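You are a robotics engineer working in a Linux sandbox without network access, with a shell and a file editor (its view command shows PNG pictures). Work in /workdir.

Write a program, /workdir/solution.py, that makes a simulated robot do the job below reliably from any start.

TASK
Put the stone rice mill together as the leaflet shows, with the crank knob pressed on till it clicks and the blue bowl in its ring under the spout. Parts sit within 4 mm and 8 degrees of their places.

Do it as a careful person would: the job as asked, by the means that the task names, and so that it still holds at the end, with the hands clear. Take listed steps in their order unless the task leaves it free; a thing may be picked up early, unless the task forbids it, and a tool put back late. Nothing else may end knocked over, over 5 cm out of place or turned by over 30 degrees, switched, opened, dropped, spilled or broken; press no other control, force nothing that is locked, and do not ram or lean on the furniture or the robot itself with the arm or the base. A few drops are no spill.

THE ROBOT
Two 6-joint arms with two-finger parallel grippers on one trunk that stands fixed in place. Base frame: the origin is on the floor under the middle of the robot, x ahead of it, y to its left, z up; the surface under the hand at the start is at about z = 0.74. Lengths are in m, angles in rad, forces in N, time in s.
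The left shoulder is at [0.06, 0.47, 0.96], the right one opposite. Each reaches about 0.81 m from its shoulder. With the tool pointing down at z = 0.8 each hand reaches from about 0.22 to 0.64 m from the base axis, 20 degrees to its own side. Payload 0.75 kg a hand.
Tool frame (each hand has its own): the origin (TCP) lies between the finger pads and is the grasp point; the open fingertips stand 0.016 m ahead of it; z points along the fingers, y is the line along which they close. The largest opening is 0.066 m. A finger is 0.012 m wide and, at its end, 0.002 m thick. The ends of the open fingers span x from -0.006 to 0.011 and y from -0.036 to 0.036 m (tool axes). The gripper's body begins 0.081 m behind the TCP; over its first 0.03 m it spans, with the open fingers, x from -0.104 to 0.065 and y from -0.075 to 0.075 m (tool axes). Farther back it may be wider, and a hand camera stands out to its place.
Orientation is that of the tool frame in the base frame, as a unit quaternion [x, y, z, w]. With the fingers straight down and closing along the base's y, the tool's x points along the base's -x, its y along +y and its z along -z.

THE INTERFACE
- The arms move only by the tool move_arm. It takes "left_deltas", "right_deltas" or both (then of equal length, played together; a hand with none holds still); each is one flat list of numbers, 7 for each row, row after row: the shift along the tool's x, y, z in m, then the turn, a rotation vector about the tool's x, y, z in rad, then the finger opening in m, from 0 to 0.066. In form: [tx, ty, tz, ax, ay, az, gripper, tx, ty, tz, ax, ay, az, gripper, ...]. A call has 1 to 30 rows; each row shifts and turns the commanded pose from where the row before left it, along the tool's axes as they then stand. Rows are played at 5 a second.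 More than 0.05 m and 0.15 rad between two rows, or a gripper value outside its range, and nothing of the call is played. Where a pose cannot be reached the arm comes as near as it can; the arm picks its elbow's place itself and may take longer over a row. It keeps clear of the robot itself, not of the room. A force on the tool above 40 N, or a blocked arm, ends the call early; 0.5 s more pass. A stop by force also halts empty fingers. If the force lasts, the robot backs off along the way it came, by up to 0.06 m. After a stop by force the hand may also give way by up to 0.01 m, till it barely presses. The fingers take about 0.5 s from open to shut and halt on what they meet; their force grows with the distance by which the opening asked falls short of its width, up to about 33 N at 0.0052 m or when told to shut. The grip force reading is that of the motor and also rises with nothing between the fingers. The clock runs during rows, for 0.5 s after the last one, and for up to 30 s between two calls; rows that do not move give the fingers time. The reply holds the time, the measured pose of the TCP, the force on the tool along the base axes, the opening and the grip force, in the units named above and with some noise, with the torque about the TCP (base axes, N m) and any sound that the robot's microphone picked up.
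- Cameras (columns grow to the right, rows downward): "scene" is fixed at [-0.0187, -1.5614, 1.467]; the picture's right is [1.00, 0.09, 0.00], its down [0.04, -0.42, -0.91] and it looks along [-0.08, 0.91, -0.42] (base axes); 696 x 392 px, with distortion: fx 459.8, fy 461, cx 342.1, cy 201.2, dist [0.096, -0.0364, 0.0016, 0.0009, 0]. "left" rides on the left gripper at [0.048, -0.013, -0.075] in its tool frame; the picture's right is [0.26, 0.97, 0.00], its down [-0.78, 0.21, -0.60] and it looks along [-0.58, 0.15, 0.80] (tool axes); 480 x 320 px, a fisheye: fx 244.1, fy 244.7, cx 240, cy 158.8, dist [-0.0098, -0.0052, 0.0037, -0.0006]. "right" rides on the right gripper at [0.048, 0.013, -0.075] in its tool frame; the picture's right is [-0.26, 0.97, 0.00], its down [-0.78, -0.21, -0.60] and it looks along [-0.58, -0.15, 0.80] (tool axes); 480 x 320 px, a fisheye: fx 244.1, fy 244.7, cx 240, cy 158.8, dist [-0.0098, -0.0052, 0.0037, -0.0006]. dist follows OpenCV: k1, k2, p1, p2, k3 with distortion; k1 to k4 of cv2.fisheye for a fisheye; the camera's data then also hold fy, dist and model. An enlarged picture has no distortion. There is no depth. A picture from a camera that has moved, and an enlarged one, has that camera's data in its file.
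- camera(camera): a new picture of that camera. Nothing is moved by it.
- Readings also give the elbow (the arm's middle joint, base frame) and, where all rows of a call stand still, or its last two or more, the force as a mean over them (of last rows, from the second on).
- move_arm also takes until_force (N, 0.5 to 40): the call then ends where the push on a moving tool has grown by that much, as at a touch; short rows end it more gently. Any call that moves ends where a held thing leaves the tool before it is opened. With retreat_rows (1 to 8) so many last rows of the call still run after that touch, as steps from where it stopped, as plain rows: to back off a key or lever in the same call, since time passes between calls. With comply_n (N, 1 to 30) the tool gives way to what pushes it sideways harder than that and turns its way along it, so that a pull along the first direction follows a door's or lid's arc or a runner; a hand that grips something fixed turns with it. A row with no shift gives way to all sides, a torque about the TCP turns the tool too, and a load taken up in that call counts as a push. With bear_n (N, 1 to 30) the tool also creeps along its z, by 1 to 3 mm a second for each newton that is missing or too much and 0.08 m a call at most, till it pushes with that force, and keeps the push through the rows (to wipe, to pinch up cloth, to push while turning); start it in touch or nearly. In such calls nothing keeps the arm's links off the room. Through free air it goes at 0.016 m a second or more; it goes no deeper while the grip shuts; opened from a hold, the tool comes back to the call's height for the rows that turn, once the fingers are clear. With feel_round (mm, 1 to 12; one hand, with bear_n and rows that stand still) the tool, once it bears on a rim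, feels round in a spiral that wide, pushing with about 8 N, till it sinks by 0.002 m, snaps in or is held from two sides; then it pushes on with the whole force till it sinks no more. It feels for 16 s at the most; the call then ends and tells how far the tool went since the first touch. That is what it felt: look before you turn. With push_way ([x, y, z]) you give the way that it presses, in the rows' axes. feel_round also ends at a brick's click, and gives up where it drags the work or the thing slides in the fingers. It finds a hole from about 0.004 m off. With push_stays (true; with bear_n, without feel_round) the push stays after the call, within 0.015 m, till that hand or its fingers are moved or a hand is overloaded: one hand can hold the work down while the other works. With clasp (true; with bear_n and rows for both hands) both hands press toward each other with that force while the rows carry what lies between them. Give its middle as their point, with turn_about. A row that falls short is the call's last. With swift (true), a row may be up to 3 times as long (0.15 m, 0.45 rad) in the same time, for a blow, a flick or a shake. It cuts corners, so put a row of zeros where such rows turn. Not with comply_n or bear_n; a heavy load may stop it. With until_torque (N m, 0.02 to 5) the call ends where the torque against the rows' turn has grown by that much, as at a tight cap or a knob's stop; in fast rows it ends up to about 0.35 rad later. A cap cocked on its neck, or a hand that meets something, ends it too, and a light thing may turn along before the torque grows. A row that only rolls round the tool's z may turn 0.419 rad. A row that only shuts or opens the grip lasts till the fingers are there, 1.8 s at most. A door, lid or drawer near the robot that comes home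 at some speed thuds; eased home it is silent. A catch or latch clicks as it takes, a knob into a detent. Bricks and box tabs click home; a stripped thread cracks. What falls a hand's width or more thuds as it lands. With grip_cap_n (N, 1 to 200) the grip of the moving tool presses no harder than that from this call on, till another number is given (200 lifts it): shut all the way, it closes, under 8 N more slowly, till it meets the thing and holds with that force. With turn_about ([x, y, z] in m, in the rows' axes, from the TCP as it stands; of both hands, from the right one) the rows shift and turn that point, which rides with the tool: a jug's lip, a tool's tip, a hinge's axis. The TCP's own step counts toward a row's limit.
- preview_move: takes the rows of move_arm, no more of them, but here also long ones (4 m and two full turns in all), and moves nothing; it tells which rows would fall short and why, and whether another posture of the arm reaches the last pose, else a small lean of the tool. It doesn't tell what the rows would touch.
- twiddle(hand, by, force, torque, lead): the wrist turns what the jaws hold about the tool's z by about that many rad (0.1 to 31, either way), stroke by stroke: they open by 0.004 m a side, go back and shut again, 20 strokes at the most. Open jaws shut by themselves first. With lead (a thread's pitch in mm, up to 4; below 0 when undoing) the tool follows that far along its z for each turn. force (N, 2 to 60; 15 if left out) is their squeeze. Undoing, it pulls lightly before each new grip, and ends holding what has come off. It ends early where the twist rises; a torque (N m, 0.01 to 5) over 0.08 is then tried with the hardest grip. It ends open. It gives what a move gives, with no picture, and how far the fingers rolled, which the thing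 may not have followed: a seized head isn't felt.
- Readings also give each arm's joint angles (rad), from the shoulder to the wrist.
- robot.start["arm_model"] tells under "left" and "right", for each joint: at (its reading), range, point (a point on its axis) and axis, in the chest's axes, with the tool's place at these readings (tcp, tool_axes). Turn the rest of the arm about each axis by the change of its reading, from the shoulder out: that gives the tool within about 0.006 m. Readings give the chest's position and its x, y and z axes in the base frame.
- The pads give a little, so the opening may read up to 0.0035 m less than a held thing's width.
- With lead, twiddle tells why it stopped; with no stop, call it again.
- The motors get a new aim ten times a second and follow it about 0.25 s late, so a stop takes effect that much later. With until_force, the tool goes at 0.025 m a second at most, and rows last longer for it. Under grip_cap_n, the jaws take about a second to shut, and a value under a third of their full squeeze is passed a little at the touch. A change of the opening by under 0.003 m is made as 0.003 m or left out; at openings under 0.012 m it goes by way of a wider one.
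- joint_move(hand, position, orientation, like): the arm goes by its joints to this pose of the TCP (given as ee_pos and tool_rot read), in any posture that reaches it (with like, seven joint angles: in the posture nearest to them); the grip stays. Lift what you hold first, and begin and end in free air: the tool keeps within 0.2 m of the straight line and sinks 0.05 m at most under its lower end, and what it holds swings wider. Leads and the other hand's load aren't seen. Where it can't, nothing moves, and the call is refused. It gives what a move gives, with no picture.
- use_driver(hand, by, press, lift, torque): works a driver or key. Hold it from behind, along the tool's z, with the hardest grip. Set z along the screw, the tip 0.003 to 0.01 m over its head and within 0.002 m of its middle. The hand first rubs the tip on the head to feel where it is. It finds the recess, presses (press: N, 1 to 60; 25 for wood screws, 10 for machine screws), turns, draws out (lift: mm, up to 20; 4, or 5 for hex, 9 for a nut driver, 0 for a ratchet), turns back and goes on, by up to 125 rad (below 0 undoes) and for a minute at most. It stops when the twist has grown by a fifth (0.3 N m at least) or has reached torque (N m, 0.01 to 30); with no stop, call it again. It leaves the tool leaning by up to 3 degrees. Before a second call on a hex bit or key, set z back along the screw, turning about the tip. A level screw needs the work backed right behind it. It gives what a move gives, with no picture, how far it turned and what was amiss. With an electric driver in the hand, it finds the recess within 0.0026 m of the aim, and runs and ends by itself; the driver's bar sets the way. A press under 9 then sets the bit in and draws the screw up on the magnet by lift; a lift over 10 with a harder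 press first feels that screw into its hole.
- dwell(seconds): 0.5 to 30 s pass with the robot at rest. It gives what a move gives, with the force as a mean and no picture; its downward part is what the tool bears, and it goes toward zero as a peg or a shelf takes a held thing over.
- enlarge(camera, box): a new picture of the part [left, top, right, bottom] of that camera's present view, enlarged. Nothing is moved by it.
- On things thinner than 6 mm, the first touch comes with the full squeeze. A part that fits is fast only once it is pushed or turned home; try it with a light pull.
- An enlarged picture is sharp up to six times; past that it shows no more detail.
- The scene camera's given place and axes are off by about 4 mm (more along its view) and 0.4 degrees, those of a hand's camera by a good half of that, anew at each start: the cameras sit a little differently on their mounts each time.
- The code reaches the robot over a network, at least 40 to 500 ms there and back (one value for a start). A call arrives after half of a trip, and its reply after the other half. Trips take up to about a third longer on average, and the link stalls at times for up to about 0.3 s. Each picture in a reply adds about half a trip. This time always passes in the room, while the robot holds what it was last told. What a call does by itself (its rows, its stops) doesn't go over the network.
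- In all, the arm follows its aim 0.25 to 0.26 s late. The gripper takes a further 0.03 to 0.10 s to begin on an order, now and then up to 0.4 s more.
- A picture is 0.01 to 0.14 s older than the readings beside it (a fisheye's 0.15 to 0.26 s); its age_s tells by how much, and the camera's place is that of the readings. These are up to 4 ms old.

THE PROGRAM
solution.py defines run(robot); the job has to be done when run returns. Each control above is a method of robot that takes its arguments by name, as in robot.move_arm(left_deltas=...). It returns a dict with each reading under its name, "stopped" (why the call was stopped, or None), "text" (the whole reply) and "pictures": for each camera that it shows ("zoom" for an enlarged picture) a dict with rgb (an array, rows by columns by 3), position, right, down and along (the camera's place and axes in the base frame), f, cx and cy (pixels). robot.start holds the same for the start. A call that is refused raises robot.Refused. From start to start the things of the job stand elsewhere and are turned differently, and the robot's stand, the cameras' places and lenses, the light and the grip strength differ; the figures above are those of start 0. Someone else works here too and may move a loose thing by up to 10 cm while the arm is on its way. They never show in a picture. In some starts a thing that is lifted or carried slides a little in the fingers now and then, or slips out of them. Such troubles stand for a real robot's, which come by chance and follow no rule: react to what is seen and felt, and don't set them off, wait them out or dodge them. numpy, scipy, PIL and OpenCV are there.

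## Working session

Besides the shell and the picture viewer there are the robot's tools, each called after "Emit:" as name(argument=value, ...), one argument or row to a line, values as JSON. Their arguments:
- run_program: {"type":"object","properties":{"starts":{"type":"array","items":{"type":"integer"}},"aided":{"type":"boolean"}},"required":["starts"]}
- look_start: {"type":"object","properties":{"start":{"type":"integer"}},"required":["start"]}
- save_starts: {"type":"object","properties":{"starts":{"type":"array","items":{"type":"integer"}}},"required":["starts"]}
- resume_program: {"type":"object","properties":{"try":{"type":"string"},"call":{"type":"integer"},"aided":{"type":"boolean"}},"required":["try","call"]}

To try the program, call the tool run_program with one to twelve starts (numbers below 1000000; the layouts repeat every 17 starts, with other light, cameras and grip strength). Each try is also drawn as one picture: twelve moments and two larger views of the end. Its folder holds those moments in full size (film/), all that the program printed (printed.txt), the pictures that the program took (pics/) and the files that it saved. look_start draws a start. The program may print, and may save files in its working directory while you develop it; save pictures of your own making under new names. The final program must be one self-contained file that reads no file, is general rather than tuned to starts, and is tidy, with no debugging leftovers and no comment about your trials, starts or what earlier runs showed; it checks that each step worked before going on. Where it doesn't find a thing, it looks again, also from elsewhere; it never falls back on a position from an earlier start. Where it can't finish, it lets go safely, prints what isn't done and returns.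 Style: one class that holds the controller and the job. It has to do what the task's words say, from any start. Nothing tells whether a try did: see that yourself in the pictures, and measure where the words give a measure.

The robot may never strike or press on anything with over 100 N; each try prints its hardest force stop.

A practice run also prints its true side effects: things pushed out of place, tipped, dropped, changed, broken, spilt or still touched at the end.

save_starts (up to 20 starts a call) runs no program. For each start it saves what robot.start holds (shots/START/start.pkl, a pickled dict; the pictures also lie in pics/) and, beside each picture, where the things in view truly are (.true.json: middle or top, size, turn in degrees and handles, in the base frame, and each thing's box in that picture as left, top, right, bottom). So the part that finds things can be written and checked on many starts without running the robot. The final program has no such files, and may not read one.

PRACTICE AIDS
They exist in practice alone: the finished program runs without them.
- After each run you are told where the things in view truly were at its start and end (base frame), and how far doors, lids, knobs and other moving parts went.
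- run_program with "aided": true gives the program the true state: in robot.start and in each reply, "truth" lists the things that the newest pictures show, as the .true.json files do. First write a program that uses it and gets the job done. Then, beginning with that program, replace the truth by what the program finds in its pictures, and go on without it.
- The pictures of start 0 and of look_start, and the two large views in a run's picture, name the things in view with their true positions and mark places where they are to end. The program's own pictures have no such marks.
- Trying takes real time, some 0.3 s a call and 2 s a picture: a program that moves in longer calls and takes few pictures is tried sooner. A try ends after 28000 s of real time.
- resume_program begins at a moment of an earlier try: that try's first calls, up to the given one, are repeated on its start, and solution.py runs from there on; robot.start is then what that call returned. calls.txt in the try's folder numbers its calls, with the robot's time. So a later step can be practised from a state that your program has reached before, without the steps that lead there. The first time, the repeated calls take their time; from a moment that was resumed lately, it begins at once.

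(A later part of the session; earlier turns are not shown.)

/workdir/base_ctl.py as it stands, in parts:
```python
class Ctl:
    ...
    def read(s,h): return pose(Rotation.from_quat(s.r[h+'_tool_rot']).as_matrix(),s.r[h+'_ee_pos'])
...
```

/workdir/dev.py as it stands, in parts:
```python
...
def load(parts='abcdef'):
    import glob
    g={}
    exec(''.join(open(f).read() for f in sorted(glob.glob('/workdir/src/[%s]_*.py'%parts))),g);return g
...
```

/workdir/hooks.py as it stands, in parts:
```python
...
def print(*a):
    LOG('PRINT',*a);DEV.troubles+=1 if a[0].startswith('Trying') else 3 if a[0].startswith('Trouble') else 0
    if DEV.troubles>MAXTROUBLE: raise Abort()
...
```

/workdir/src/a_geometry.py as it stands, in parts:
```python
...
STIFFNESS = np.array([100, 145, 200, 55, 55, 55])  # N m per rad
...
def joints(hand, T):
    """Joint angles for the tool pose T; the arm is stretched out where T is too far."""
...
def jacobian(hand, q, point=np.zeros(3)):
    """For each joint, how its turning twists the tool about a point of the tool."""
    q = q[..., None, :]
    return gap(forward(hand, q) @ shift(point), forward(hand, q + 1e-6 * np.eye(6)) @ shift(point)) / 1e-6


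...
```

View /workdir/runs/047_start217/film.png

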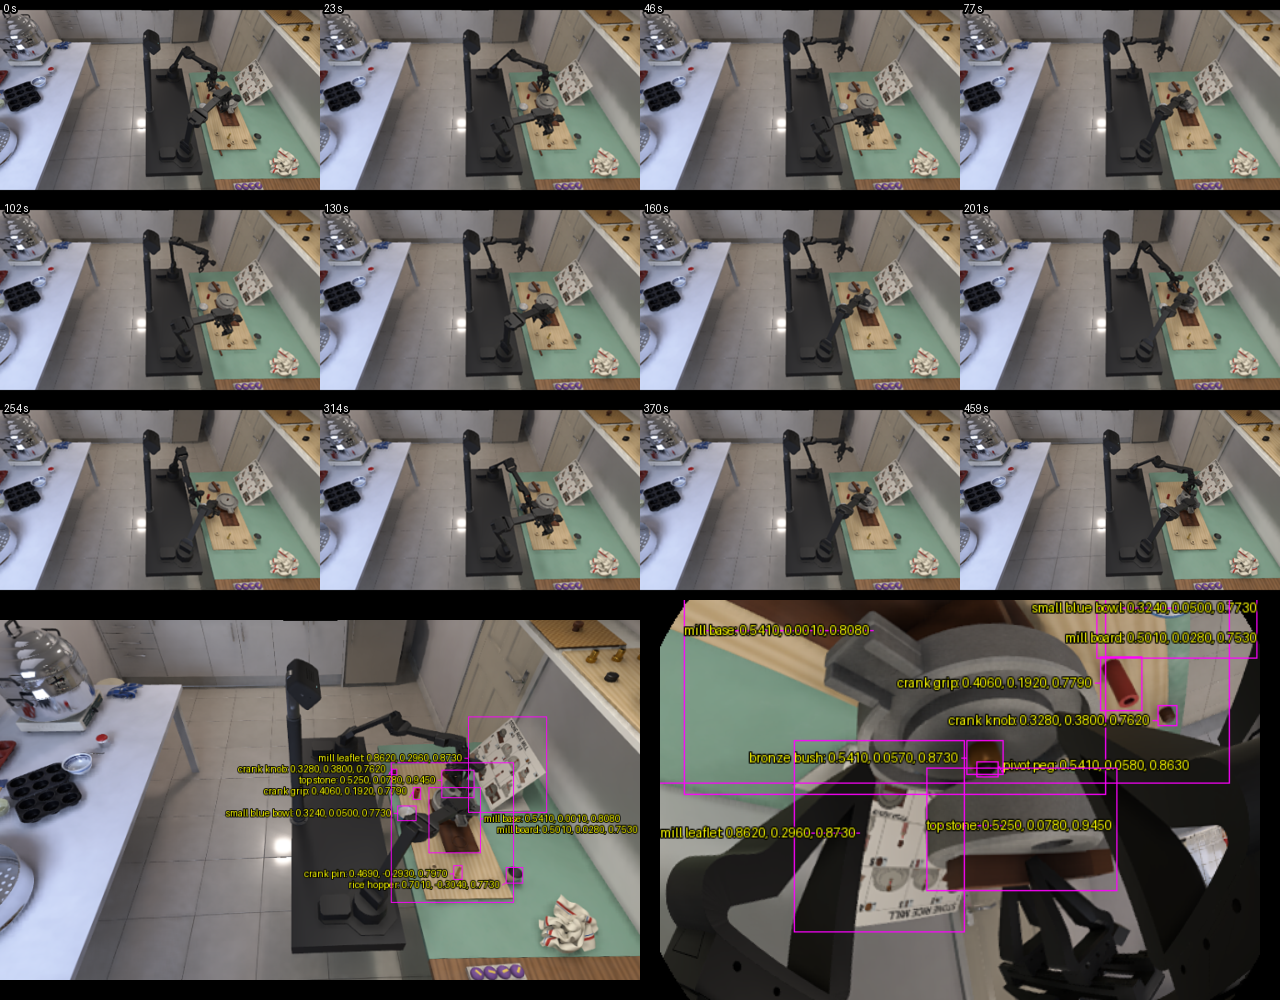

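```bash
cd /workdir; cat > t40.py <<'EOF'
import re,glob,sys,numpy as np
for d in sorted(glob.glob('runs/04[2-9]_start*')):
    try: L=open(d+'/log.txt').read().split('\n')
    except: continue
    out=[];on=False
    for i,l in enumerate(L):
        if l.startswith('PLAN'): on=l.startswith('PLAN stone');
        if l.startswith('PLAN stone'): out.append('| '+' '.join(l.split()[2:7]));sub=[];ph=0
        if not on: continue
        if 'fingers' in l and '0.0 ->' in l and ph==0: ph=1;out.append('free %s'%sub[-4:]);sub=[]
        m=re.match(r'\s+s\d+ err \[(.*?)\] \[(.*?)\] aim \[(.*?)\] F \[(.*?)\]',l)
        if m: sub.append(round(float(m[3].split()[2])))
        if l.strip().startswith('carried') and ph==1:
            m=re.match(r'\s+carried c\d+ \[(.*?)\] \[(.*?)\]',l);out.append('car %s el %s'%(m[1].split()[2],m[2].split()[2]))
        if l.strip().startswith('approached') and ph==1: out.append('load %s'%sub[-3:]);sub=[];ph=2
        if 'STOP' in l and ph: out.append('STOP')
        if 'met something' in l and 'RAISE' in l: out.append('MET %s'%sub[-2:])
    print(d[5:],' '.join(out)[:230])
EOF
python3 t40.py
```

```text
042_start136 | left cost 3.2 30 seat free [5, 4, 4, 5] car -19.1 el 0.75 load [-18, -17, -15]
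042_start138 | left cost 7.9 25 drag free [5, 7, 7, 8] | left cost 4.4 44 seat free [6, 5, 5, 5] car -18.8 el 0.63 load [-18, -18, -18]
042_start139 | left cost 5.3 10 [0.36 free [3, 2, 3, 4] car -18.5 el 1.14 load [-14, -14, -11] | right cost 3.3 30 seat free [6, 6, 8, 9] car -24.5 el 0.81 load [-20, -18, -17]
042_start141 | left cost 5.0 10 [0.56 free [3, 4, 3, 6] car -12.9 el 1. load [-10, -10, -11] | left cost 3.0 30 seat free [5, 4, 5, 6] car -19.2 el 0.91 load [-20, -19, -18]
042_start142 | left cost 2.7 20 seat free [2, 2, 2, 3] car -15.7 el 0.69 load [-9, -11, -8]
042_start144 | left cost 6.7 25 [0.36 free [6, 5, 5, 5] car -12.5 el 1.17 load [-10, -10, -8] | right cost 4.0 35 seat free [6, 6, 6, 8] car -14. el 0.67 load [-12, -13, -10]
042_start145 | left cost 1.6 5 seat free [3, 5, 4, 4] car -12.7 el 0.88 load [-12, -13, -10]
042_start146 | left cost 4.3 30 seat free [4, 4, 4, 3] car -21.4 el 0.48 load [-17, -17, -11]
042_start148 | left cost 5.4 15 [0.37 free [5, 4, 4, 4] car -19.2 el 1.07 load [-12, -12, -12] | right cost 3.2 30 seat free [6, 4, 6, 7] car -15.3 el 0.92 load [-17, -16, -17]
042_start149 | left cost 3.4 25 seat free [3, 3, 4, 5] car -8.2 el 0.66 load [-16, -16, -13]
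042_start151 | left cost 3.2 25 seat free [3, 2, 3, 4] car -16. el 1.11 load [-9, -10, -10]
042_start152 | left cost 5.5 5 [0.55 free [4, 5, 7, 6] car -12. el 1.01 load [-10, -11, -9] | left cost 3.7 40 seat free [4, 4, 5, 5] car -22.4 el 0.82 load [-24, -24, -18] STOP
043_start146 
044_start154 | left cost 3.3 35 seat free [5, 4, 4, 4] car -20.8 el 0.86 load [-21, -22, -20]
044_start155 | left cost 7.7 25 drag free [8, 7, 6, 6] | left cost 4.3 44 seat free [5, 4, 4, 7] car -17.5 el 0.66 load [-15, -13, -13]
044_start157 | left cost 2.2 5 seat free [4, 4, 2, 3] car -15.1 el 0.7 load [-11, -12, -10]
044_start158 | left cost 5.0 10 [0.56 free [3, 4, 5, 7] car -12.4 el 0.97 load [-12, -12, -8] | left cost 3.0 30 seat free [3, 3, 3, 5] car -17.7 el 0.88 load [-16, -18, -17]
044_start160 | left cost 4.0 30 seat free [5, 4, 5, 7] car -20.5 el 0.63 load [-16, -16, -15]
044_start162 | left cost 1.7 5 seat free [3, 3, 3, 5] car -13.6 el 0.88 load [-11, -12, -12]
044_start163 | left cost 4.2 30 seat free [3, 3, 4, 6] car -14.2 el 0.58 load [-12, -13, -11]
044_start164 | left cost 4.1 5 [ free [6, 7, 6, 7] car -13.1 el 0.95 load [-9, -10, -11] | right cost 2.1 0 seat free [5, 7, 6, 5] car -10.4 el 0.74 load [-10, -11, -7]
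044_start166 | left cost 3.4 25 seat free [4, 5, 5, 5] car -12. el 0.65 load [-17, -17, -14]
044_start167 | left cost 6.4 5^ [0.59 free [5, 4, 4, 7] car -15.1 el 0.8 load [-12, -12, -11] | left cost 4.1 35 seat free [7, 7, 7, 7] car -21.1 el 0.82 load [-21, -22, -19]
044_start168 | left cost 3.3 25 seat free [2, 2, 2, 3] car -11.4 el 1.12 load [-10, -9, -11]
044_start169 | left cost 5.5 5 [0.55 free [4, 3, 3, 5] car -12.3 el 1.02 load [-10, -10, -10] | left cost 3.7 40 seat free [4, 6, 6, 4] car -23.1 el 0.81 load [-20, -21, -17]
045_start158 | left cost 5.0 10 [0.56 free [4, 7, 6, 6] car -12.3 el 0.99 load [-13, -11, -10] | left cost 3.0 30 seat free [3, 3, 3, 4] car -18.4 el 0.9 load [-18, -19, -16]
045_start164 | left cost 4.1 5 [ free [6, 5, 6, 5] car -13.3 el 0.95 load [-14, -13, -11] | right cost 2.1 0 seat free [4, 6, 6, 6] car -12.5 el 0.71 load [-9, -10, -9]
045_start170 | left cost 3.2 30 seat free [4, 4, 4, 2] car -19.4 el 0.77 load [-22, -16, -15]
045_start172 | left cost 7.9 25 drag free [5, 8, 8, 9] | left cost 4.4 45 seat free [7, 6, 7, 7] car -20. el 0.64 load [-16, -18, -14]
045_start173 | left cost 5.3 10 [0.36 free [3, 6, 5, 5] car -19.3 el 1.13 load [-11, -12, -13] | right cost 3.3 30 seat free [6, 6, 7, 9] car -25.3 el 0.83 load [-18, -18, -18]
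045_start174 | left cost 2.4 5 seat free [2, 2, 2, 3] car -14.3 el 0.71 load [-9, -10, -10]
045_start175 | left cost 5.0 10 [0.56 free [5, 7, 7, 6] car -12.4 el 0.95 load [-12, -12, -12] | left cost 3.0 30 seat free [4, 5, 4, 5] car -18.2 el 0.86 load [-15, -14, -14]
045_start176 | left cost 2.7 20 seat free [4, 3, 4, 3] car -15.1 el 0.68 load [-10, -11, -11]
045_start178 | left cost 6.8 30 [0.36 free [4, 4, 5, 6] car -12.1 el 1.18 load [-8, -7, -8] | right cost 3.9 35 seat free [9, 8, 7, 8] car -14. el 0.68 load [-16, -15, -8]
045_start180 | left cost 4.4 30 seat free [4, 3, 3, 5] car -16. el 0.57 load [-17, -17, -18]
045_start182 | left cost 5.4 20 [0.37 free [4, 4, 3, 4] car -19.2 el 1.08 load [-13, -11, -11] | right cost 3.3 30 seat free [5, 6, 4, 6] car -17.7 el 0.88 load [-13, -14, -11]
045_start185 | left cost 3.3 25 seat free [2, 2, 2, 3] car -11.3 el 1.12 load [-8, -9, -8]
046_start188 | left cost 3.3 35 seat free [4, 3, 4, 4] car -22.1 el 0.86 load [-22, -23, -20]
046_start189 | left cost 7.7 25 drag free [6, 7, 8, 8] | left cost 4.3 45 seat free [4, 6, 6, 6] car -18.6 el 0.64 load [-12, -14, -10]
046_start190 | left cost 5.3 10 [0.37 free [3, 5, 4, 7] car -18.1 el 1.13 load [-13, -13, -13] | right cost 3.3 30 seat free [5, 5, 6, 8] car -25.5 el 0.81 load [-17, -18, -18]
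046_start191 | left cost 2.4 5 seat free [3, 3, 3, 7] car -12.2 el 0.72 load [-12, -12, -9]
046_start193 | left cost 2.7 20 seat free [2, 5, 4, 5] car -16.2 el 0.63 load [-14, -10, -12]
046_start194 | left cost 4.0 30 seat free [6, 5, 5, 5] car -20.1 el 0.64 load [-9, -11, -10]
046_start196 | left cost 1.7 5 seat free [2, 2, 6, 6] car -14.3 el 0.84 load [-12, -12, -9]
046_start198 | left cost 4.1 5 [ free [3, 3, 3, 4] car -14. el 0.95 load [-13, -14, -12] | right cost 2.2 10 seat free [-4, -5, -5, -2] STOP STOP STOP STOP STOP
046_start200 | left cost 3.3 25 seat free [1, 2, 3, 4] car -12.6 el 0.66 load [-17, -16, -17]
046_start201 | left cost 6.5 5^ [0.61 free [8, 6, 5, 4] car -14.3 el 0.77 load [-13, -11, -9] | left cost 4.2 35 seat free [7, 5, 5, 5] car -21.4 el 0.76 load [-19, -20, -15]
046_start202 | left cost 3.3 25 seat free [2, 2, 3, 4] car -11.3 el 1.1 load [-11, -11, -9]
046_start203 | left cost 5.5 5 [0.55 free [4, 4, 5, 5] car -12.5 el 1.01 load [-10, -11, -10] | left cost 3.7 40 seat free [5, 4, 4, 4] car -22.6 el 0.8 load [-23, -23, -23]
047_start198 | left cost 4.1 5 [ free [3, 4, 3, 3] car -14.4 el 0.95 load [-12, -12, -10] | right cost 2.1 10 seat free [4, 4, 3, 3] car -12.4 el 0.89 load [-11, -10, -10]
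047_start204 | left cost 3.2 30 seat free [3, 3, 4, 4] car -19.7 el 0.78 load [-16, -17, -16]
047_start206 | left cost 7.8 25 drag free [5, 5, 7, 10] | left cost 4.3 44 seat free [4, 6, 6, 6] car -17.3 el 0.68 load [-14, -15, -15]
047_start209 | left cost 5.0 10 [0.56 free [3, 3, 4, 5] car -12.6 el 1. load [-11, -12, -12] | left cost 3.0 30 seat free [4, 3, 4, 3] car -18.7 el 0.9 load [-19, -20, -20]
047_start211 | left cost 4.0 30 seat free [9, 9, 6, 7] car -20.4 el 0.62 load [-14, -15, -10]
047_start212 | left cost 6.2 25 [0.36 free [3, 4, 4, 8] car -12. el 1.19 load [-11, -11, -9] | right cost 4.1 35 seat free [6, 6, 6, 8] STOP | right cost 4.0 35 seat free [6, 7, 9, 9] car -14.9 el 0.64 load [-11, -13, -10]
047_start214 | left cost 4.3 30 seat free [2, 4, 3, 4] car -17.3 el 0.51 load [-14, -16, -10]
047_start215 | left cost 4.1 5 [ free [4, 4, 6, 7] car -14.3 el 0.92 load [-12, -12, -13] | right cost 2.1 0 seat free [4, 5, 5, 3] car -13.3 el 0.75 load [-8, -8, -8]
047_start216 | left cost 5.4 15 [0.37 free [4, 4, 6, 6] car -17.9 el 1.09 load [-12, -13, -11] | right cost 3.2 30 seat free [4, 5, 4, 4] car -17. el 0.89 load [-18, -18, -18]
047_start217 | left cost 3.4 25 seat free [5, 4, 4, 4] STOP car -27.1 el 0.6 MET [-34, -35] MET [-35, -35] STOP STOP STOP
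047_start218 | left cost 6.3 5^ [0.59 free [3, 4, 6, 7] car -12.8 el 0.81 load [-10, -10, -10] | left cost 4.1 35 seat free [5, 6, 4, 4] car -21. el 0.83 load [-19, -20, -18]
047_start220 | left cost 5.5 5 [0.55 free [3, 7, 6, 6] car -12.6 el 1.06 load [-12, -12, -10] | left cost 3.6 40 seat free [4, 4, 6, 7] car -22.3 el 0.87 load [-17, -19, -16]
```

```bash
cd /workdir; grep -n "STIFFNESS" src/*.py; grep -n "def hoisted" -A22 src/*.py; grep -n "def strain" -A22 src/*.py; grep -n "def raised" -A14 src/*.py
```

```text
src/a_geometry.py:126:STIFFNESS = np.array([100, 145, 200, 55, 55, 55])  # N m per rad
src/f_job.py:66:        leads = self.load[hand] * jacobian(hand, q)[..., 5] / STIFFNESS
src/e_planning.py:85:def hoisted(hand, path):
src/e_planning.py-86-    """The path changed for a load that the shoulder can hold but not lift.
src/e_planning.py-87-
src/e_planning.py-88-    The load stays level and swings outward on the elbow wherever the shoulder would have to rise.
src/e_planning.py-89-    """
src/e_planning.py-90-    level = turn_onto(rotate(path, path[0, 2, :3]), Z) @ shift(-origin(path)) @ path
src/e_planning.py-91-    wrist = origin(path) - HAND_LENGTH * path[:, :3, 2] - SHOULDER[hand]
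src/e_planning.py-92-    wrist[:, 2] += HAND_LENGTH * (path[:, 2, 2] - level[:, 2, 2])
src/e_planning.py-93-    shoulder = joints(hand, path)[:, 1]
src/e_planning.py-94-    elbow = rotate(spin(Y, np.maximum.accumulate(np.minimum(shoulder, max(shoulder[[0, -1]])))), UPPER_ARM)
src/e_planning.py-95-    reach = elbow[:, 0] + np.sqrt(np.maximum(FOREARM ** 2 - (wrist[:, 2] - elbow[:, 2]) ** 2, 0))
src/e_planning.py-96-    wrist[:, :2] *= (reach / norm(wrist[:, :2]))[:, None]
src/e_planning.py-97-    return shift(SHOULDER[hand] + wrist) @ level @ shift(HAND_LENGTH * Z)
src/e_planning.py-98-
src/e_planning.py-99-
src/e_planning.py-100-def route(hand, start, end, opening, bodies, part=None):
src/e_planning.py-101-    """The lowest way between two tool poses that keeps the arm and its part clear of the bodies, or None."""
src/e_planning.py-102-    best, most_spare = None, -np.inf
src/e_planning.py-103-    load, heavy = part and apply(part.in_hand, part.skin), part and part.weight
src/e_planning.py-104-    ends = clearance(hand, np.array([start, end]), opening, bodies, load)
src/e_planning.py-105-    floor = min(start[2, 3], end[2, 3])
src/e_planning.py-106-    detours = [(0, swing) for swing in (0, 0.1, -0.1, 0.2, -0.2, 0.35)] if heavy else [(0, 0), (0.06, 0), (0.14, 0)]
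src/e_planning.py-107-    for height, (drawn_in, swing) in product((0, 0.03, 0.06, 0.1, 0.14, 0.17, 0.2, 0.25, 0.32), detours):
src/e_planning.py:43:def strain(hand, poses):
src/e_planning.py-44-    """Cost of the arm's posture at each pose; infinite out of reach."""
src/e_planning.py-45-    q = joints(hand, poses)
src/e_planning.py-46-    cost = 0.3 * abs(q[..., 3]) + 0.15 * abs(q[..., 5]) + 6 * np.maximum(0.95 - q[..., 2], 0) ** 2
src/e_planning.py-47-    return np.where(joint_room(q) > 0, cost + 3 * np.maximum(0.25 - joint_room(q), 0), np.inf)
src/e_planning.py-48-
src/e_planning.py-49-
src/e_planning.py-50-def viewpoints(hand, target, options):
src/e_planning.py-51-    """Tool poses that look at the target, for rows of (distance, bearing, elevation, roll).
src/e_planning.py-52-
src/e_planning.py-53-    The bearing counts from the way from the shoulder to the target.
src/e_planning.py-54-    """
src/e_planning.py-55-    reach, bearing, elevation, roll = np.transpose(options)
src/e_planning.py-56-    line = spin(Z, heading(target - SHOULDER[hand]) + bearing) @ spin(Y, np.pi / 2 + elevation) @ spin(Z, roll)
src/e_planning.py-57-    return shift(target) @ line @ shift(-np.multiply.outer(reach, Z)) @ turn_onto(SIGHT, Z) @ shift(-CAMERA)
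src/e_planning.py-58-
src/e_planning.py-59-
src/e_planning.py-60-def straight(start, end, step=5 * MM):
src/e_planning.py-61-    """Poses along a straight line, without the first."""
src/e_planning.py-62-    motion = gap(start, end)
src/e_planning.py-63-    count = int(max(norm(motion[3:]) / step, norm(motion[:3]) / (5 * step))) + 1
src/e_planning.py-64-    return twist(np.outer(np.arange(1, count + 1) / count, motion), origin(start)) @ start
src/e_planning.py-65-
src/e_planning.py:78:def raised(hand, T, height, drawn_in=0.0):
src/e_planning.py-79-    """The pose lifted to a height and drawn toward the shoulder, further if reach demands it."""
src/e_planning.py-80-    inward = unit((SHOULDER[hand] - origin(T)) * [1, 1, 0])
src/e_planning.py-81-    poses = shift(max(height - T[2, 3], 0) * Z + np.outer(drawn_in + np.arange(0, 0.2, 0.005), inward)) @ T
src/e_planning.py-82-    return poses[np.argmax(joint_room(joints(hand, poses)) > 0)]
src/e_planning.py-83-
src/e_planning.py-84-
src/e_planning.py-85-def hoisted(hand, path):
src/e_planning.py-86-    """The path changed for a load that the shoulder can hold but not lift.
src/e_planning.py-87-
src/e_planning.py-88-    The load stays level and swings outward on the elbow wherever the shoulder would have to rise.
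src/e_planning.py-89-    """
src/e_planning.py-90-    level = turn_onto(rotate(path, path[0, 2, :3]), Z) @ shift(-origin(path)) @ path
src/e_planning.py-91-    wrist = origin(path) - HAND_LENGTH * path[:, :3, 2] - SHOULDER[hand]
src/e_planning.py-92-    wrist[:, 2] += HAND_LENGTH * (path[:, 2, 2] - level[:, 2, 2])
```

```bash
cd /workdir; export OMP_NUM_THREADS=1; cat st.py; python3 st.py 047_start217 293 341; grep -n "PLAN stone" -A32 runs/046_start200/log.txt | cut -c1-150
```

```text
# python3 st.py RUN first last : joint-level view of logged steps
from dev import *
G=load('ab');globals().update(G)
D=pickle.load(open('runs/%s/data.pkl'%sys.argv[1],'rb'))
for s in D['steps']:
    if int(sys.argv[2])<=s['call']<=int(sys.argv[3]):
        h=s['hand'];q=joints(h,s['tool']);print(s['call'],'z want %.1f tool %.1f aim %.1f'%(s['want'][2,3]*1e3,s['tool'][2,3]*1e3,s['aim'][2,3]*1e3),'q',(q*1e3).round().astype(int),'aim-q',((joints(h,s['aim'])-q)*1e3).round().astype(int))
293 z want 811.7 tool 843.8 aim 848.5 q [ -427   736  1237   334  1463 -2336] aim-q [-4 -9 -3  6 -5 -6]
294 z want 811.7 tool 838.5 aim 839.5 q [ -428   743  1241   337  1442 -2341] aim-q [ -4  -4   3   6  -9 -10]
295 z want 811.7 tool 829.0 aim 830.5 q [ -428   756  1251   339  1422 -2350] aim-q [ -4  -6   4   4  -9 -10]
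296 z want 811.7 tool 822.4 aim 824.4 q [ -428   761  1267   340  1401 -2358] aim-q [-3 -1 -5  3 -2 -7]
297 z want 811.7 tool 818.0 aim 821.5 q [ -428   769  1268   340  1398 -2357] aim-q [-3 -3 -9  4 -2 -7]
298 z want 811.7 tool 815.4 aim 820.0 q [ -428   777  1265   341  1398 -2357] aim-q [-3 -6 -9  4 -7 -9]
299 z want 811.7 tool 814.2 aim 818.5 q [ -427   777  1266   340  1390 -2359] aim-q [ -3  -4 -11   4  -7 -10]
300 z want 811.7 tool 813.0 aim 817.0 q [ -428   780  1265   341  1381 -2363] aim-q [ -3  -4 -10   4  -3  -8]
301 z want 811.7 tool 811.5 aim 815.5 q [ -427   781  1267   343  1374 -2365] aim-q [ -3  -2 -12   3   5  -6]
315 z want 954.7 tool 989.6 aim 962.5 q [-647  808  614 -152 1284  409] aim-q [  1  25  32 -23   2   6]
316 z want 954.7 tool 979.7 aim 953.8 q [-649  803  652 -163 1273  410] aim-q [  3  30  19 -21   6   4]
317 z want 954.7 tool 973.3 aim 944.9 q [-648  800  679 -165 1253  413] aim-q [  4  34  20 -21   1   3]
318 z want 954.7 tool 970.8 aim 938.0 q [-646  801  687 -165 1239  417] aim-q [  3  37  27 -23  -1   0]
319 z want 954.7 tool 966.4 aim 932.5 q [-645  800  702 -165 1228  412] aim-q [  2  41  23 -24   2   4]
320 z want 954.7 tool 964.4 aim 929.1 q [-646  805  698 -172 1232  411] aim-q [  1  40  29 -19  -4   8]
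327 z want 954.8 tool 1003.2 aim 970.2 q [-646  852  478 -157 1405  381] aim-q [  0  35  32 -15 -10   3]
328 z want 954.8 tool 996.0 aim 961.1 q [-646  849  510 -155 1370  384] aim-q [ -2  39  29 -15  -3   8]
329 z want 954.8 tool 987.1 aim 952.1 q [-647  858  519 -154 1360  395] aim-q [ -2  29  48 -16 -13   6]
308:PLAN stone left cost 3.3 25 seat t=464 cpu 5.6
309-  refresh#61 stone 1.00 [511.6 338.2 771.3] t0 y-76 cpu 0.6
310-    s362 err [  1.7  -2.1 -31.5] [ 0.1 -0.6 -0.5] aim [ 5.3 -3.6  4.5] F [-14.   2.   2.]
311-    s363 err [ -3.5   1.7 -26.2] [ 0.1  0.8 -0.1] aim [ 1.3 -1.4  0.9] F [ 3. -1.  4.]
312-    s364 err [ -1.4   1.6 -17.8] [0.  0.4 0.2] aim [ 0.9 -0.2  0.2] F [ 3. -1.  4.]
313-    s365 err [ -0.3   1.2 -10.8] [-0.  -0.   0.1] aim [1.  0.5 0.9] F [ 2. -2.  3.]
314-    s366 err [-0.5  1.  -7.8] [ 0.1 -0.1  0.2] aim [0.6 1.1 0.9] F [ 3. -1.  4.]
315-    s367 err [ 0.7 -0.6 -5.7] [-0.1 -0.1 -0.2] aim [1.5 0.2 1.6] F [ 2. -1.  4.]
316-    s368 err [ 0.8 -0.7 -3.1] [-0.1 -0.2 -0.2] aim [ 2.  -0.3  2.7] F [-1. -1.  3.]
317-    s369 err [ 1.7 -0.8 -0.5] [-0.2 -0.4 -0.1] aim [ 3.5 -0.9  3.7] F [-5.  1.  4.]
318-  approached c369 [ 1.4 -1.3 -0.5]
319-  fingers 370 0.0 -> 25.7  33N
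320-    rose 7 of 0
321- insert 371 25 [-0.64  0.81  0.82 -0.18  1.11  0.45]
322-  carried c375 [ -3.2  -1.6 -12.6] [-0.64  0.8   0.66 -0.17  1.25  0.41]
323-  watch 2 0.25
324-  load#62 c379 stone 0.73 slid [-0.3 -0.1 -0.2] [ 0.6 -0.1  0. ] tilt 1.7 | tgt 0.84/366 [-0.3 -0.5  0.1] rel [ 5.1  0.4 38.5] cpu 1.0
325-    s380 err [ -2.8  -2.2 -18.9] [ 0.5  1.3 -0.1] aim [ -1.   -3.9 -11.4] F [  4.  -0. -10.]
326-    s381 err [ -0.7  -0.2 -13.2] [-0.1  0.8  0.1] aim [ -0.9  -3.1 -12.7] F [11. -0. -6.]
327-    s382 err [ -0.6  -0.9 -11.1] [-0.3  0.7  0.1] aim [ -1.2  -3.7 -14.6] F [ 6.  1. -7.]
328-    s383 err [-0.2 -0.2 -9.9] [-0.1  0.6  0.1] aim [ -1.2  -3.6 -16.4] F [ 1.  0. -8.]
329-    s384 err [ 0.9  0.6 -6.5] [ 0.   0.4 -0. ] aim [ -0.4  -3.  -15.5] F [ 5.  1. -6.]
330-    s385 err [ 0.5  0.6 -6.1] [ 0.   0.4 -0. ] aim [ -0.2  -2.6 -16.6] F [ 1.  0. -7.]
331-    s386 err [ 0.8  0.2 -3.7] [0.1 0.1 0.1] aim [  0.2  -2.7 -15.7] F [-17.  -0. -13.]
332-    s387 err [ 0.3 -0.  -3.6] [-0.1  0.3 -0.1] aim [  0.3  -2.7 -17.1] F [-10.  -0. -11.]
333-    s388 err [-0.2  0.1 -1.5] [-0.2  0.1 -0.5] aim [ -0.2  -2.4 -16.5] F [-11.  -1. -10.]
334-    s389 err [-0.7  1.2 -0. ] [ 0.   0.4 -0.1] aim [ -0.6  -1.4 -16.6] F [ 5.  1. -6.]
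335-  approached c389 [ 0.2  1.4 -0. ]
336-  load#63 c392 stone 0.71 slid [-0.1 -0.1  0.2] [-0.7  0.1  0.7] tilt 1.1 | tgt 0.78/292 [ 0.1 -0.3  0.1] rel [-0.6 -2.3 13.7] cpu 0.9
337-    s393 err [-0.8  2.  -9.6] [-0.6  0.5  0.1] aim [ -1.    0.4 -16.2] F [ 5.  1. -8.]
338-    s394 err [-0.8  0.3 -9.7] [0.2 0.6 0. ] aim [ -1.3  -0.3 -18.5] F [-4.  0. -8.]
339-    s395 err [ 0.6 -0.2 -7.7] [ 0.3  0.2 -0. ] aim [ -0.7  -0.8 -18.9] F [ 1.  0. -6.]
340-    s396 err [ 0.  -0.2 -7.1] [ 0.2  0.3 -0.1] aim [ -0.9  -1.  -19.8] F [-2. -1. -7.]
```

```bash
cd /workdir; sed -n 300,345p runs/047_start217/calls.txt | cut -c1-260; ls runs/047_start217/film
```

```text
300 392.7 s move_arm
301 393.5 s move_arm
302 394.5 s move_arm
303 396.2 s move_arm
304 404.7 s move_arm
305 407.1 s move_arm
306 407.3 s enlarge
307 409.5 s move_arm
308 416.1 s move_arm
309 422.8 s move_arm
310 426.6 s move_arm
311 430.1 s move_arm
312 431.1 s move_arm
313 431.3 s enlarge
314 431.5 s enlarge
315 432.7 s move_arm
316 433.6 s move_arm
317 434.4 s move_arm
318 435.2 s move_arm
319 436.1 s move_arm
320 436.9 s move_arm
321 437.0 s enlarge
322 440.1 s move_arm
323 442.0 s move_arm
324 443.1 s move_arm
325 443.2 s enlarge
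326 443.4 s enlarge
327 444.7 s move_arm
328 445.7 s move_arm
329 446.5 s move_arm
330 446.6 s enlarge
331 449.8 s move_arm
332 451.1 s move_arm
333 452.1 s move_arm
334 452.3 s enlarge
335 452.5 s enlarge
336 454.4 s move_arm
337 454.5 s enlarge
338 456.0 s move_arm
339 456.1 s enlarge
340 458.5 s move_arm
341 458.6 s enlarge
00_0s.png
01_23s.png
02_46s.png
03_77s.png
04_102s.png
05_130s.png
06_160s.png
07_201s.png
08_254s.png
09_314s.png
10_370s.png
11_459s.png
```

```bash
cd /workdir; export OMP_NUM_THREADS=1; python3 st.py 046_start200 380 396;echo; python3 st.py 044_start166 0 999 | awk '$5>930 && $5<1000' | head -12;  python3 - <<'EOF'
from dev import *
G=load('ab');globals().update(G)
for r in('047_start217','046_start200'):
    D=pickle.load(open('runs/%s/data.pkl'%r,'rb'))
    S=[s for s in D['steps'] if s['held']=='stone'][0]
    q=joints('left',S['tool']);print(r,'lead',(12.5*jacobian('left',q)[...,5]/STIFFNESS*1e3).round())
    for h in('left','right'):
        S=[s for s in D['steps'] if s['held']!='stone' and s['hand']==h]
        A=np.array([joints(h,s['aim'])-joints(h,s['tool']) for s in S]);print(h,len(A),(np.percentile(A,[10,50,90],axis=0)*1e3).round())
EOF
sed -n 100,125p src/e_planning.py; grep -n "def plan" -A75 src/f_job.py | head -130
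```

```text
380 z want 956.5 tool 975.3 aim 963.8 q [-642  799  679 -173 1234  415] aim-q [ -8  22 -11   8  15   2]
381 z want 956.5 tool 969.6 aim 957.0 q [-649  795  704 -162 1221  415] aim-q [ -6  27 -15   4  19   0]
382 z want 956.5 tool 967.5 aim 952.9 q [-649  797  705 -158 1220  414] aim-q [-6 26 -8  0 14 -1]
383 z want 956.5 tool 966.3 aim 949.9 q [-650  797  709 -161 1218  415] aim-q [-5 28 -7  1 12 -4]
384 z want 956.5 tool 963.0 aim 947.5 q [-650  794  725 -163 1208  413] aim-q [ -5  33 -19   2  18  -5]
385 z want 956.5 tool 962.6 aim 945.9 q [-650  796  722 -163 1209  413] aim-q [ -5  34 -16   3  14  -5]
386 z want 956.5 tool 960.2 aim 944.4 q [-649  800  722 -164 1210  416] aim-q [ -6  31 -14   6  10  -9]
387 z want 956.5 tool 960.1 aim 942.9 q [-650  797  728 -161 1202  414] aim-q [ -5  35 -16   4  11  -8]
388 z want 956.5 tool 957.9 aim 941.4 q [-652  804  722 -155 1203  404] aim-q [-3 30 -7 -3  6  2]
389 z want 956.5 tool 956.5 aim 939.9 q [-651  802  732 -163 1194  414] aim-q [ -2  31 -12   1  12  -2]
393 z want 942.1 tool 951.7 aim 935.5 q [-650  803  746 -169 1180  416] aim-q [  3  32 -14  -5  17   0]
394 z want 942.1 tool 951.8 aim 933.3 q [-641  803  748 -186 1180  424] aim-q [ -1  34 -11   5  15  -5]
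395 z want 942.1 tool 949.8 aim 931.0 q [-640  804  751 -187 1182  424] aim-q [ -3  35 -12   9  11  -8]
396 z want 942.1 tool 949.2 aim 929.5 q [-641  804  752 -184 1178  421] aim-q [ -4  36 -11  10  11  -7]

047_start217 lead [  0. -55. -24.  -7. -19.   0.]
left 56 [[ -7. -14. -17.  -2. -15. -10.]
 [ -4.  -6.  -9.   2.  -6.  -4.]
 [ -3.   1.   5.   5.   4.  -0.]]
right 59 [[ -1. -10. -19. -10.  -8.  -6.]
 [  2.  -6.  -5.   0.  -3.   1.]
 [  4.  -1.   4.   7.   2.  13.]]
046_start200 lead [  0. -55. -24.  -7. -19.   0.]
left 175 [[ -6. -28. -19.  -5.  -9.  -8.]
 [ -3.  -8.  -6.   1.  -4.  -3.]
 [  0.   0.   1.   5.   2.   2.]]
right 204 [[ -0. -14. -10.  -6. -10.  -5.]
 [  2.  -8.  -2.  -1.  -4.   3.]
 [  5.  -3.   5.   4.   1.   9.]]
def route(hand, start, end, opening, bodies, part=None):
    """The lowest way between two tool poses that keeps the arm and its part clear of the bodies, or None."""
    best, most_spare = None, -np.inf
    load, heavy = part and apply(part.in_hand, part.skin), part and part.weight
    ends = clearance(hand, np.array([start, end]), opening, bodies, load)
    floor = min(start[2, 3], end[2, 3])
    detours = [(0, swing) for swing in (0, 0.1, -0.1, 0.2, -0.2, 0.35)] if heavy else [(0, 0), (0.06, 0), (0.14, 0)]
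    for height, (drawn_in, swing) in product((0, 0.03, 0.06, 0.1, 0.14, 0.17, 0.2, 0.25, 0.32), detours):
        if floor + height > 1.25:
            break
        a, b = (raised(hand, T, floor + height, drawn_in) for T in (start, end))
        a = twist(np.r_[swing * np.sign(SHOULDER[hand][1]) * Z, 0, 0, 0], SHOULDER[hand]) @ a
        path = np.concatenate([[start], straight(start, a, 0.012), sweep(hand, a, b), straight(b, end, 0.012)])
        path = hoisted(hand, path) if heavy else path
        q = joints(hand, path)
        if joint_room(q).min() < min(joint_room(q[0]), 0) - 0.1 or heavy and q[:, 2].min() < min(0.7, *q[[0, -1], 2]) - 0.08:
            continue
        tight = np.minimum(*(room - 1 * MM + 0.15 * norm(origin(path) - origin(T)) for room, T in zip(ends, (start, end))))
        room = clearance(hand, path, opening, bodies, load)
        spare = (room - np.minimum(tight, 18 * MM)).min()
        if spare > 0:
            return path
        if spare > most_spare and (room - np.minimum(tight, 5 * MM)).min() > -2 * MM:
            best, most_spare = path, spare
    return best

492:    def plan(self, part):
493-        """The next leg of the part's way: straight to its seat or, if that is awkward, to a spot on the board."""
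494-        bodies, places = self.things(part), [resting_place(part, part.pose), *self.seat_places(part)]
495-        leg = plan_carry(part, places, bodies)
496-        if leg is None or leg.cost > 2.5 * CARRY_COST:
497-            places += free_places(part, self.board, bodies[2:]) + (drag_places(part, bodies) if part.weight else [])
498-            leg = plan_carry(part, places, bodies)
499-        if leg is None:
500-            part.score = 0.0  # it may have been seen wrongly
501-            raise RuntimeError(f'there is no way to carry the {part.name}')
502-        return leg
503-
504-    def hover(self, part, hold):
505-        """Brings the open hand over the hold and looks at the part from there; tells whether it was seen."""
506-        self.park(other(hold.hand))
507-        self.opening[hold.hand] = hold.opening
508-        top = apply(part.pose, part.skin)[:, 2].max()
509-        self.travel(hold.hand, raised(hold.hand, hold.tool, max(top + 0.03, hold.tool[2, 3] + 0.04)))
510-        return self.refresh(hold.hand, part)
511-
512-    def pick(self, part, hold):
513-        """Takes hold of the part; tells whether it was still where the hold expects it."""
514-        hand, part.pose = hold.hand, hold.pose
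515-        if not self.hover(part, hold):
516-            self.seek(part)
517-            if rests_at(part, hold.pose):
518-                self.hover(part, hold)
519-        if not rests_at(part, hold.pose):
520-            return False
521-        part.pose = nearest_likeness(part, hold.pose)
522-        self.approach(hand, part.pose @ inverse(hold.pose) @ hold.tool)
523-        self.set_fingers(hand, 0.0)
524-        planned = inverse(hold.tool) @ hold.pose
525-        off = inverse(self.tool(hand)) @ part.pose @ inverse(planned)
526-        slide = np.r_[rotation_vector(off), origin(off)] * [0, 1, 0, 1, 0, 1]  # the fingers take out the rest
527-        part.in_hand, self.held[hand] = twist(slide, np.zeros(3)) @ planned, part
528-        self.check_grip(hand)
529-        return True
530-
531-    def check_grip(self, hand):
532-        part = self.held[hand]
533-        if not -5 * MM < self.width(hand) - part.grasps.width < 3 * MM:
534-            raise RuntimeError(f'the {part.name} is not rightly in the fingers')
535-
536-    def load_view(self, hand, camera, points):
537-        """A picture, by either hand's camera, that shows the held part and the points."""
538-        part = self.held[hand]
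539-        points = np.r_[apply(self.tool(hand) @ part.in_hand, part.skin), points]
540-        middle = (points.min(0) + points.max(0)) / 2
541-        return self.look(camera, middle, max(0.11, 2 * norm(points - middle).max() + 0.02))
542-
543-    def aligned(self, hand, pose):
544-        """The tool pose that brings the held part to the pose; a round part's turn about its axis is left as it is."""
545-        part = self.held[hand]
546-        now = self.tool(hand) @ part.in_hand
547-        if part.round:
548-            pose = shift(origin(pose)) @ turn_onto(now[:3, 2], pose[:3, 2]) @ shift(-origin(now)) @ now
549-        return pose @ inverse(part.in_hand)
550-
551-    def release(self, hand, opening):
552-        """Eases the arm, lets go and draws the hand up and away."""
553-        part, tool = self.held[hand], self.tool(hand)
554-        if self.load[hand] or self.aimed(hand)[2, 3] < tool[2, 3]:
555-            self.load[hand] = 0.0
556-            self.play(hand, [shift(2 * MM * Z) @ tool] * 2)
557-        part.pose, self.held[hand] = tool @ part.in_hand, None
558-        self.set_fingers(hand, opening)
559-        self.rise(hand, apply(part.pose, part.skin)[:, 2].max() - tool[2, 3] + 0.03)
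560-
561-    def watch(self, hand, target, elevations=(25, 35)):
562-        """Sets the other hand's camera beside the target; gives the hands whose cameras now see it."""
563-        options = [(d, b, e, 0) for d in (0.24, 0.3, 0.37, 0.44, 0.52) for e in elevations for b in (0, 20, -20, 40, -40)]
564-        return [hand, other(hand)] if self.go_to_see(other(hand), target, options) else [hand]
565-
566-    def set_down(self, hand, hold):
567-        """Stands or lays the held part on the board."""
```

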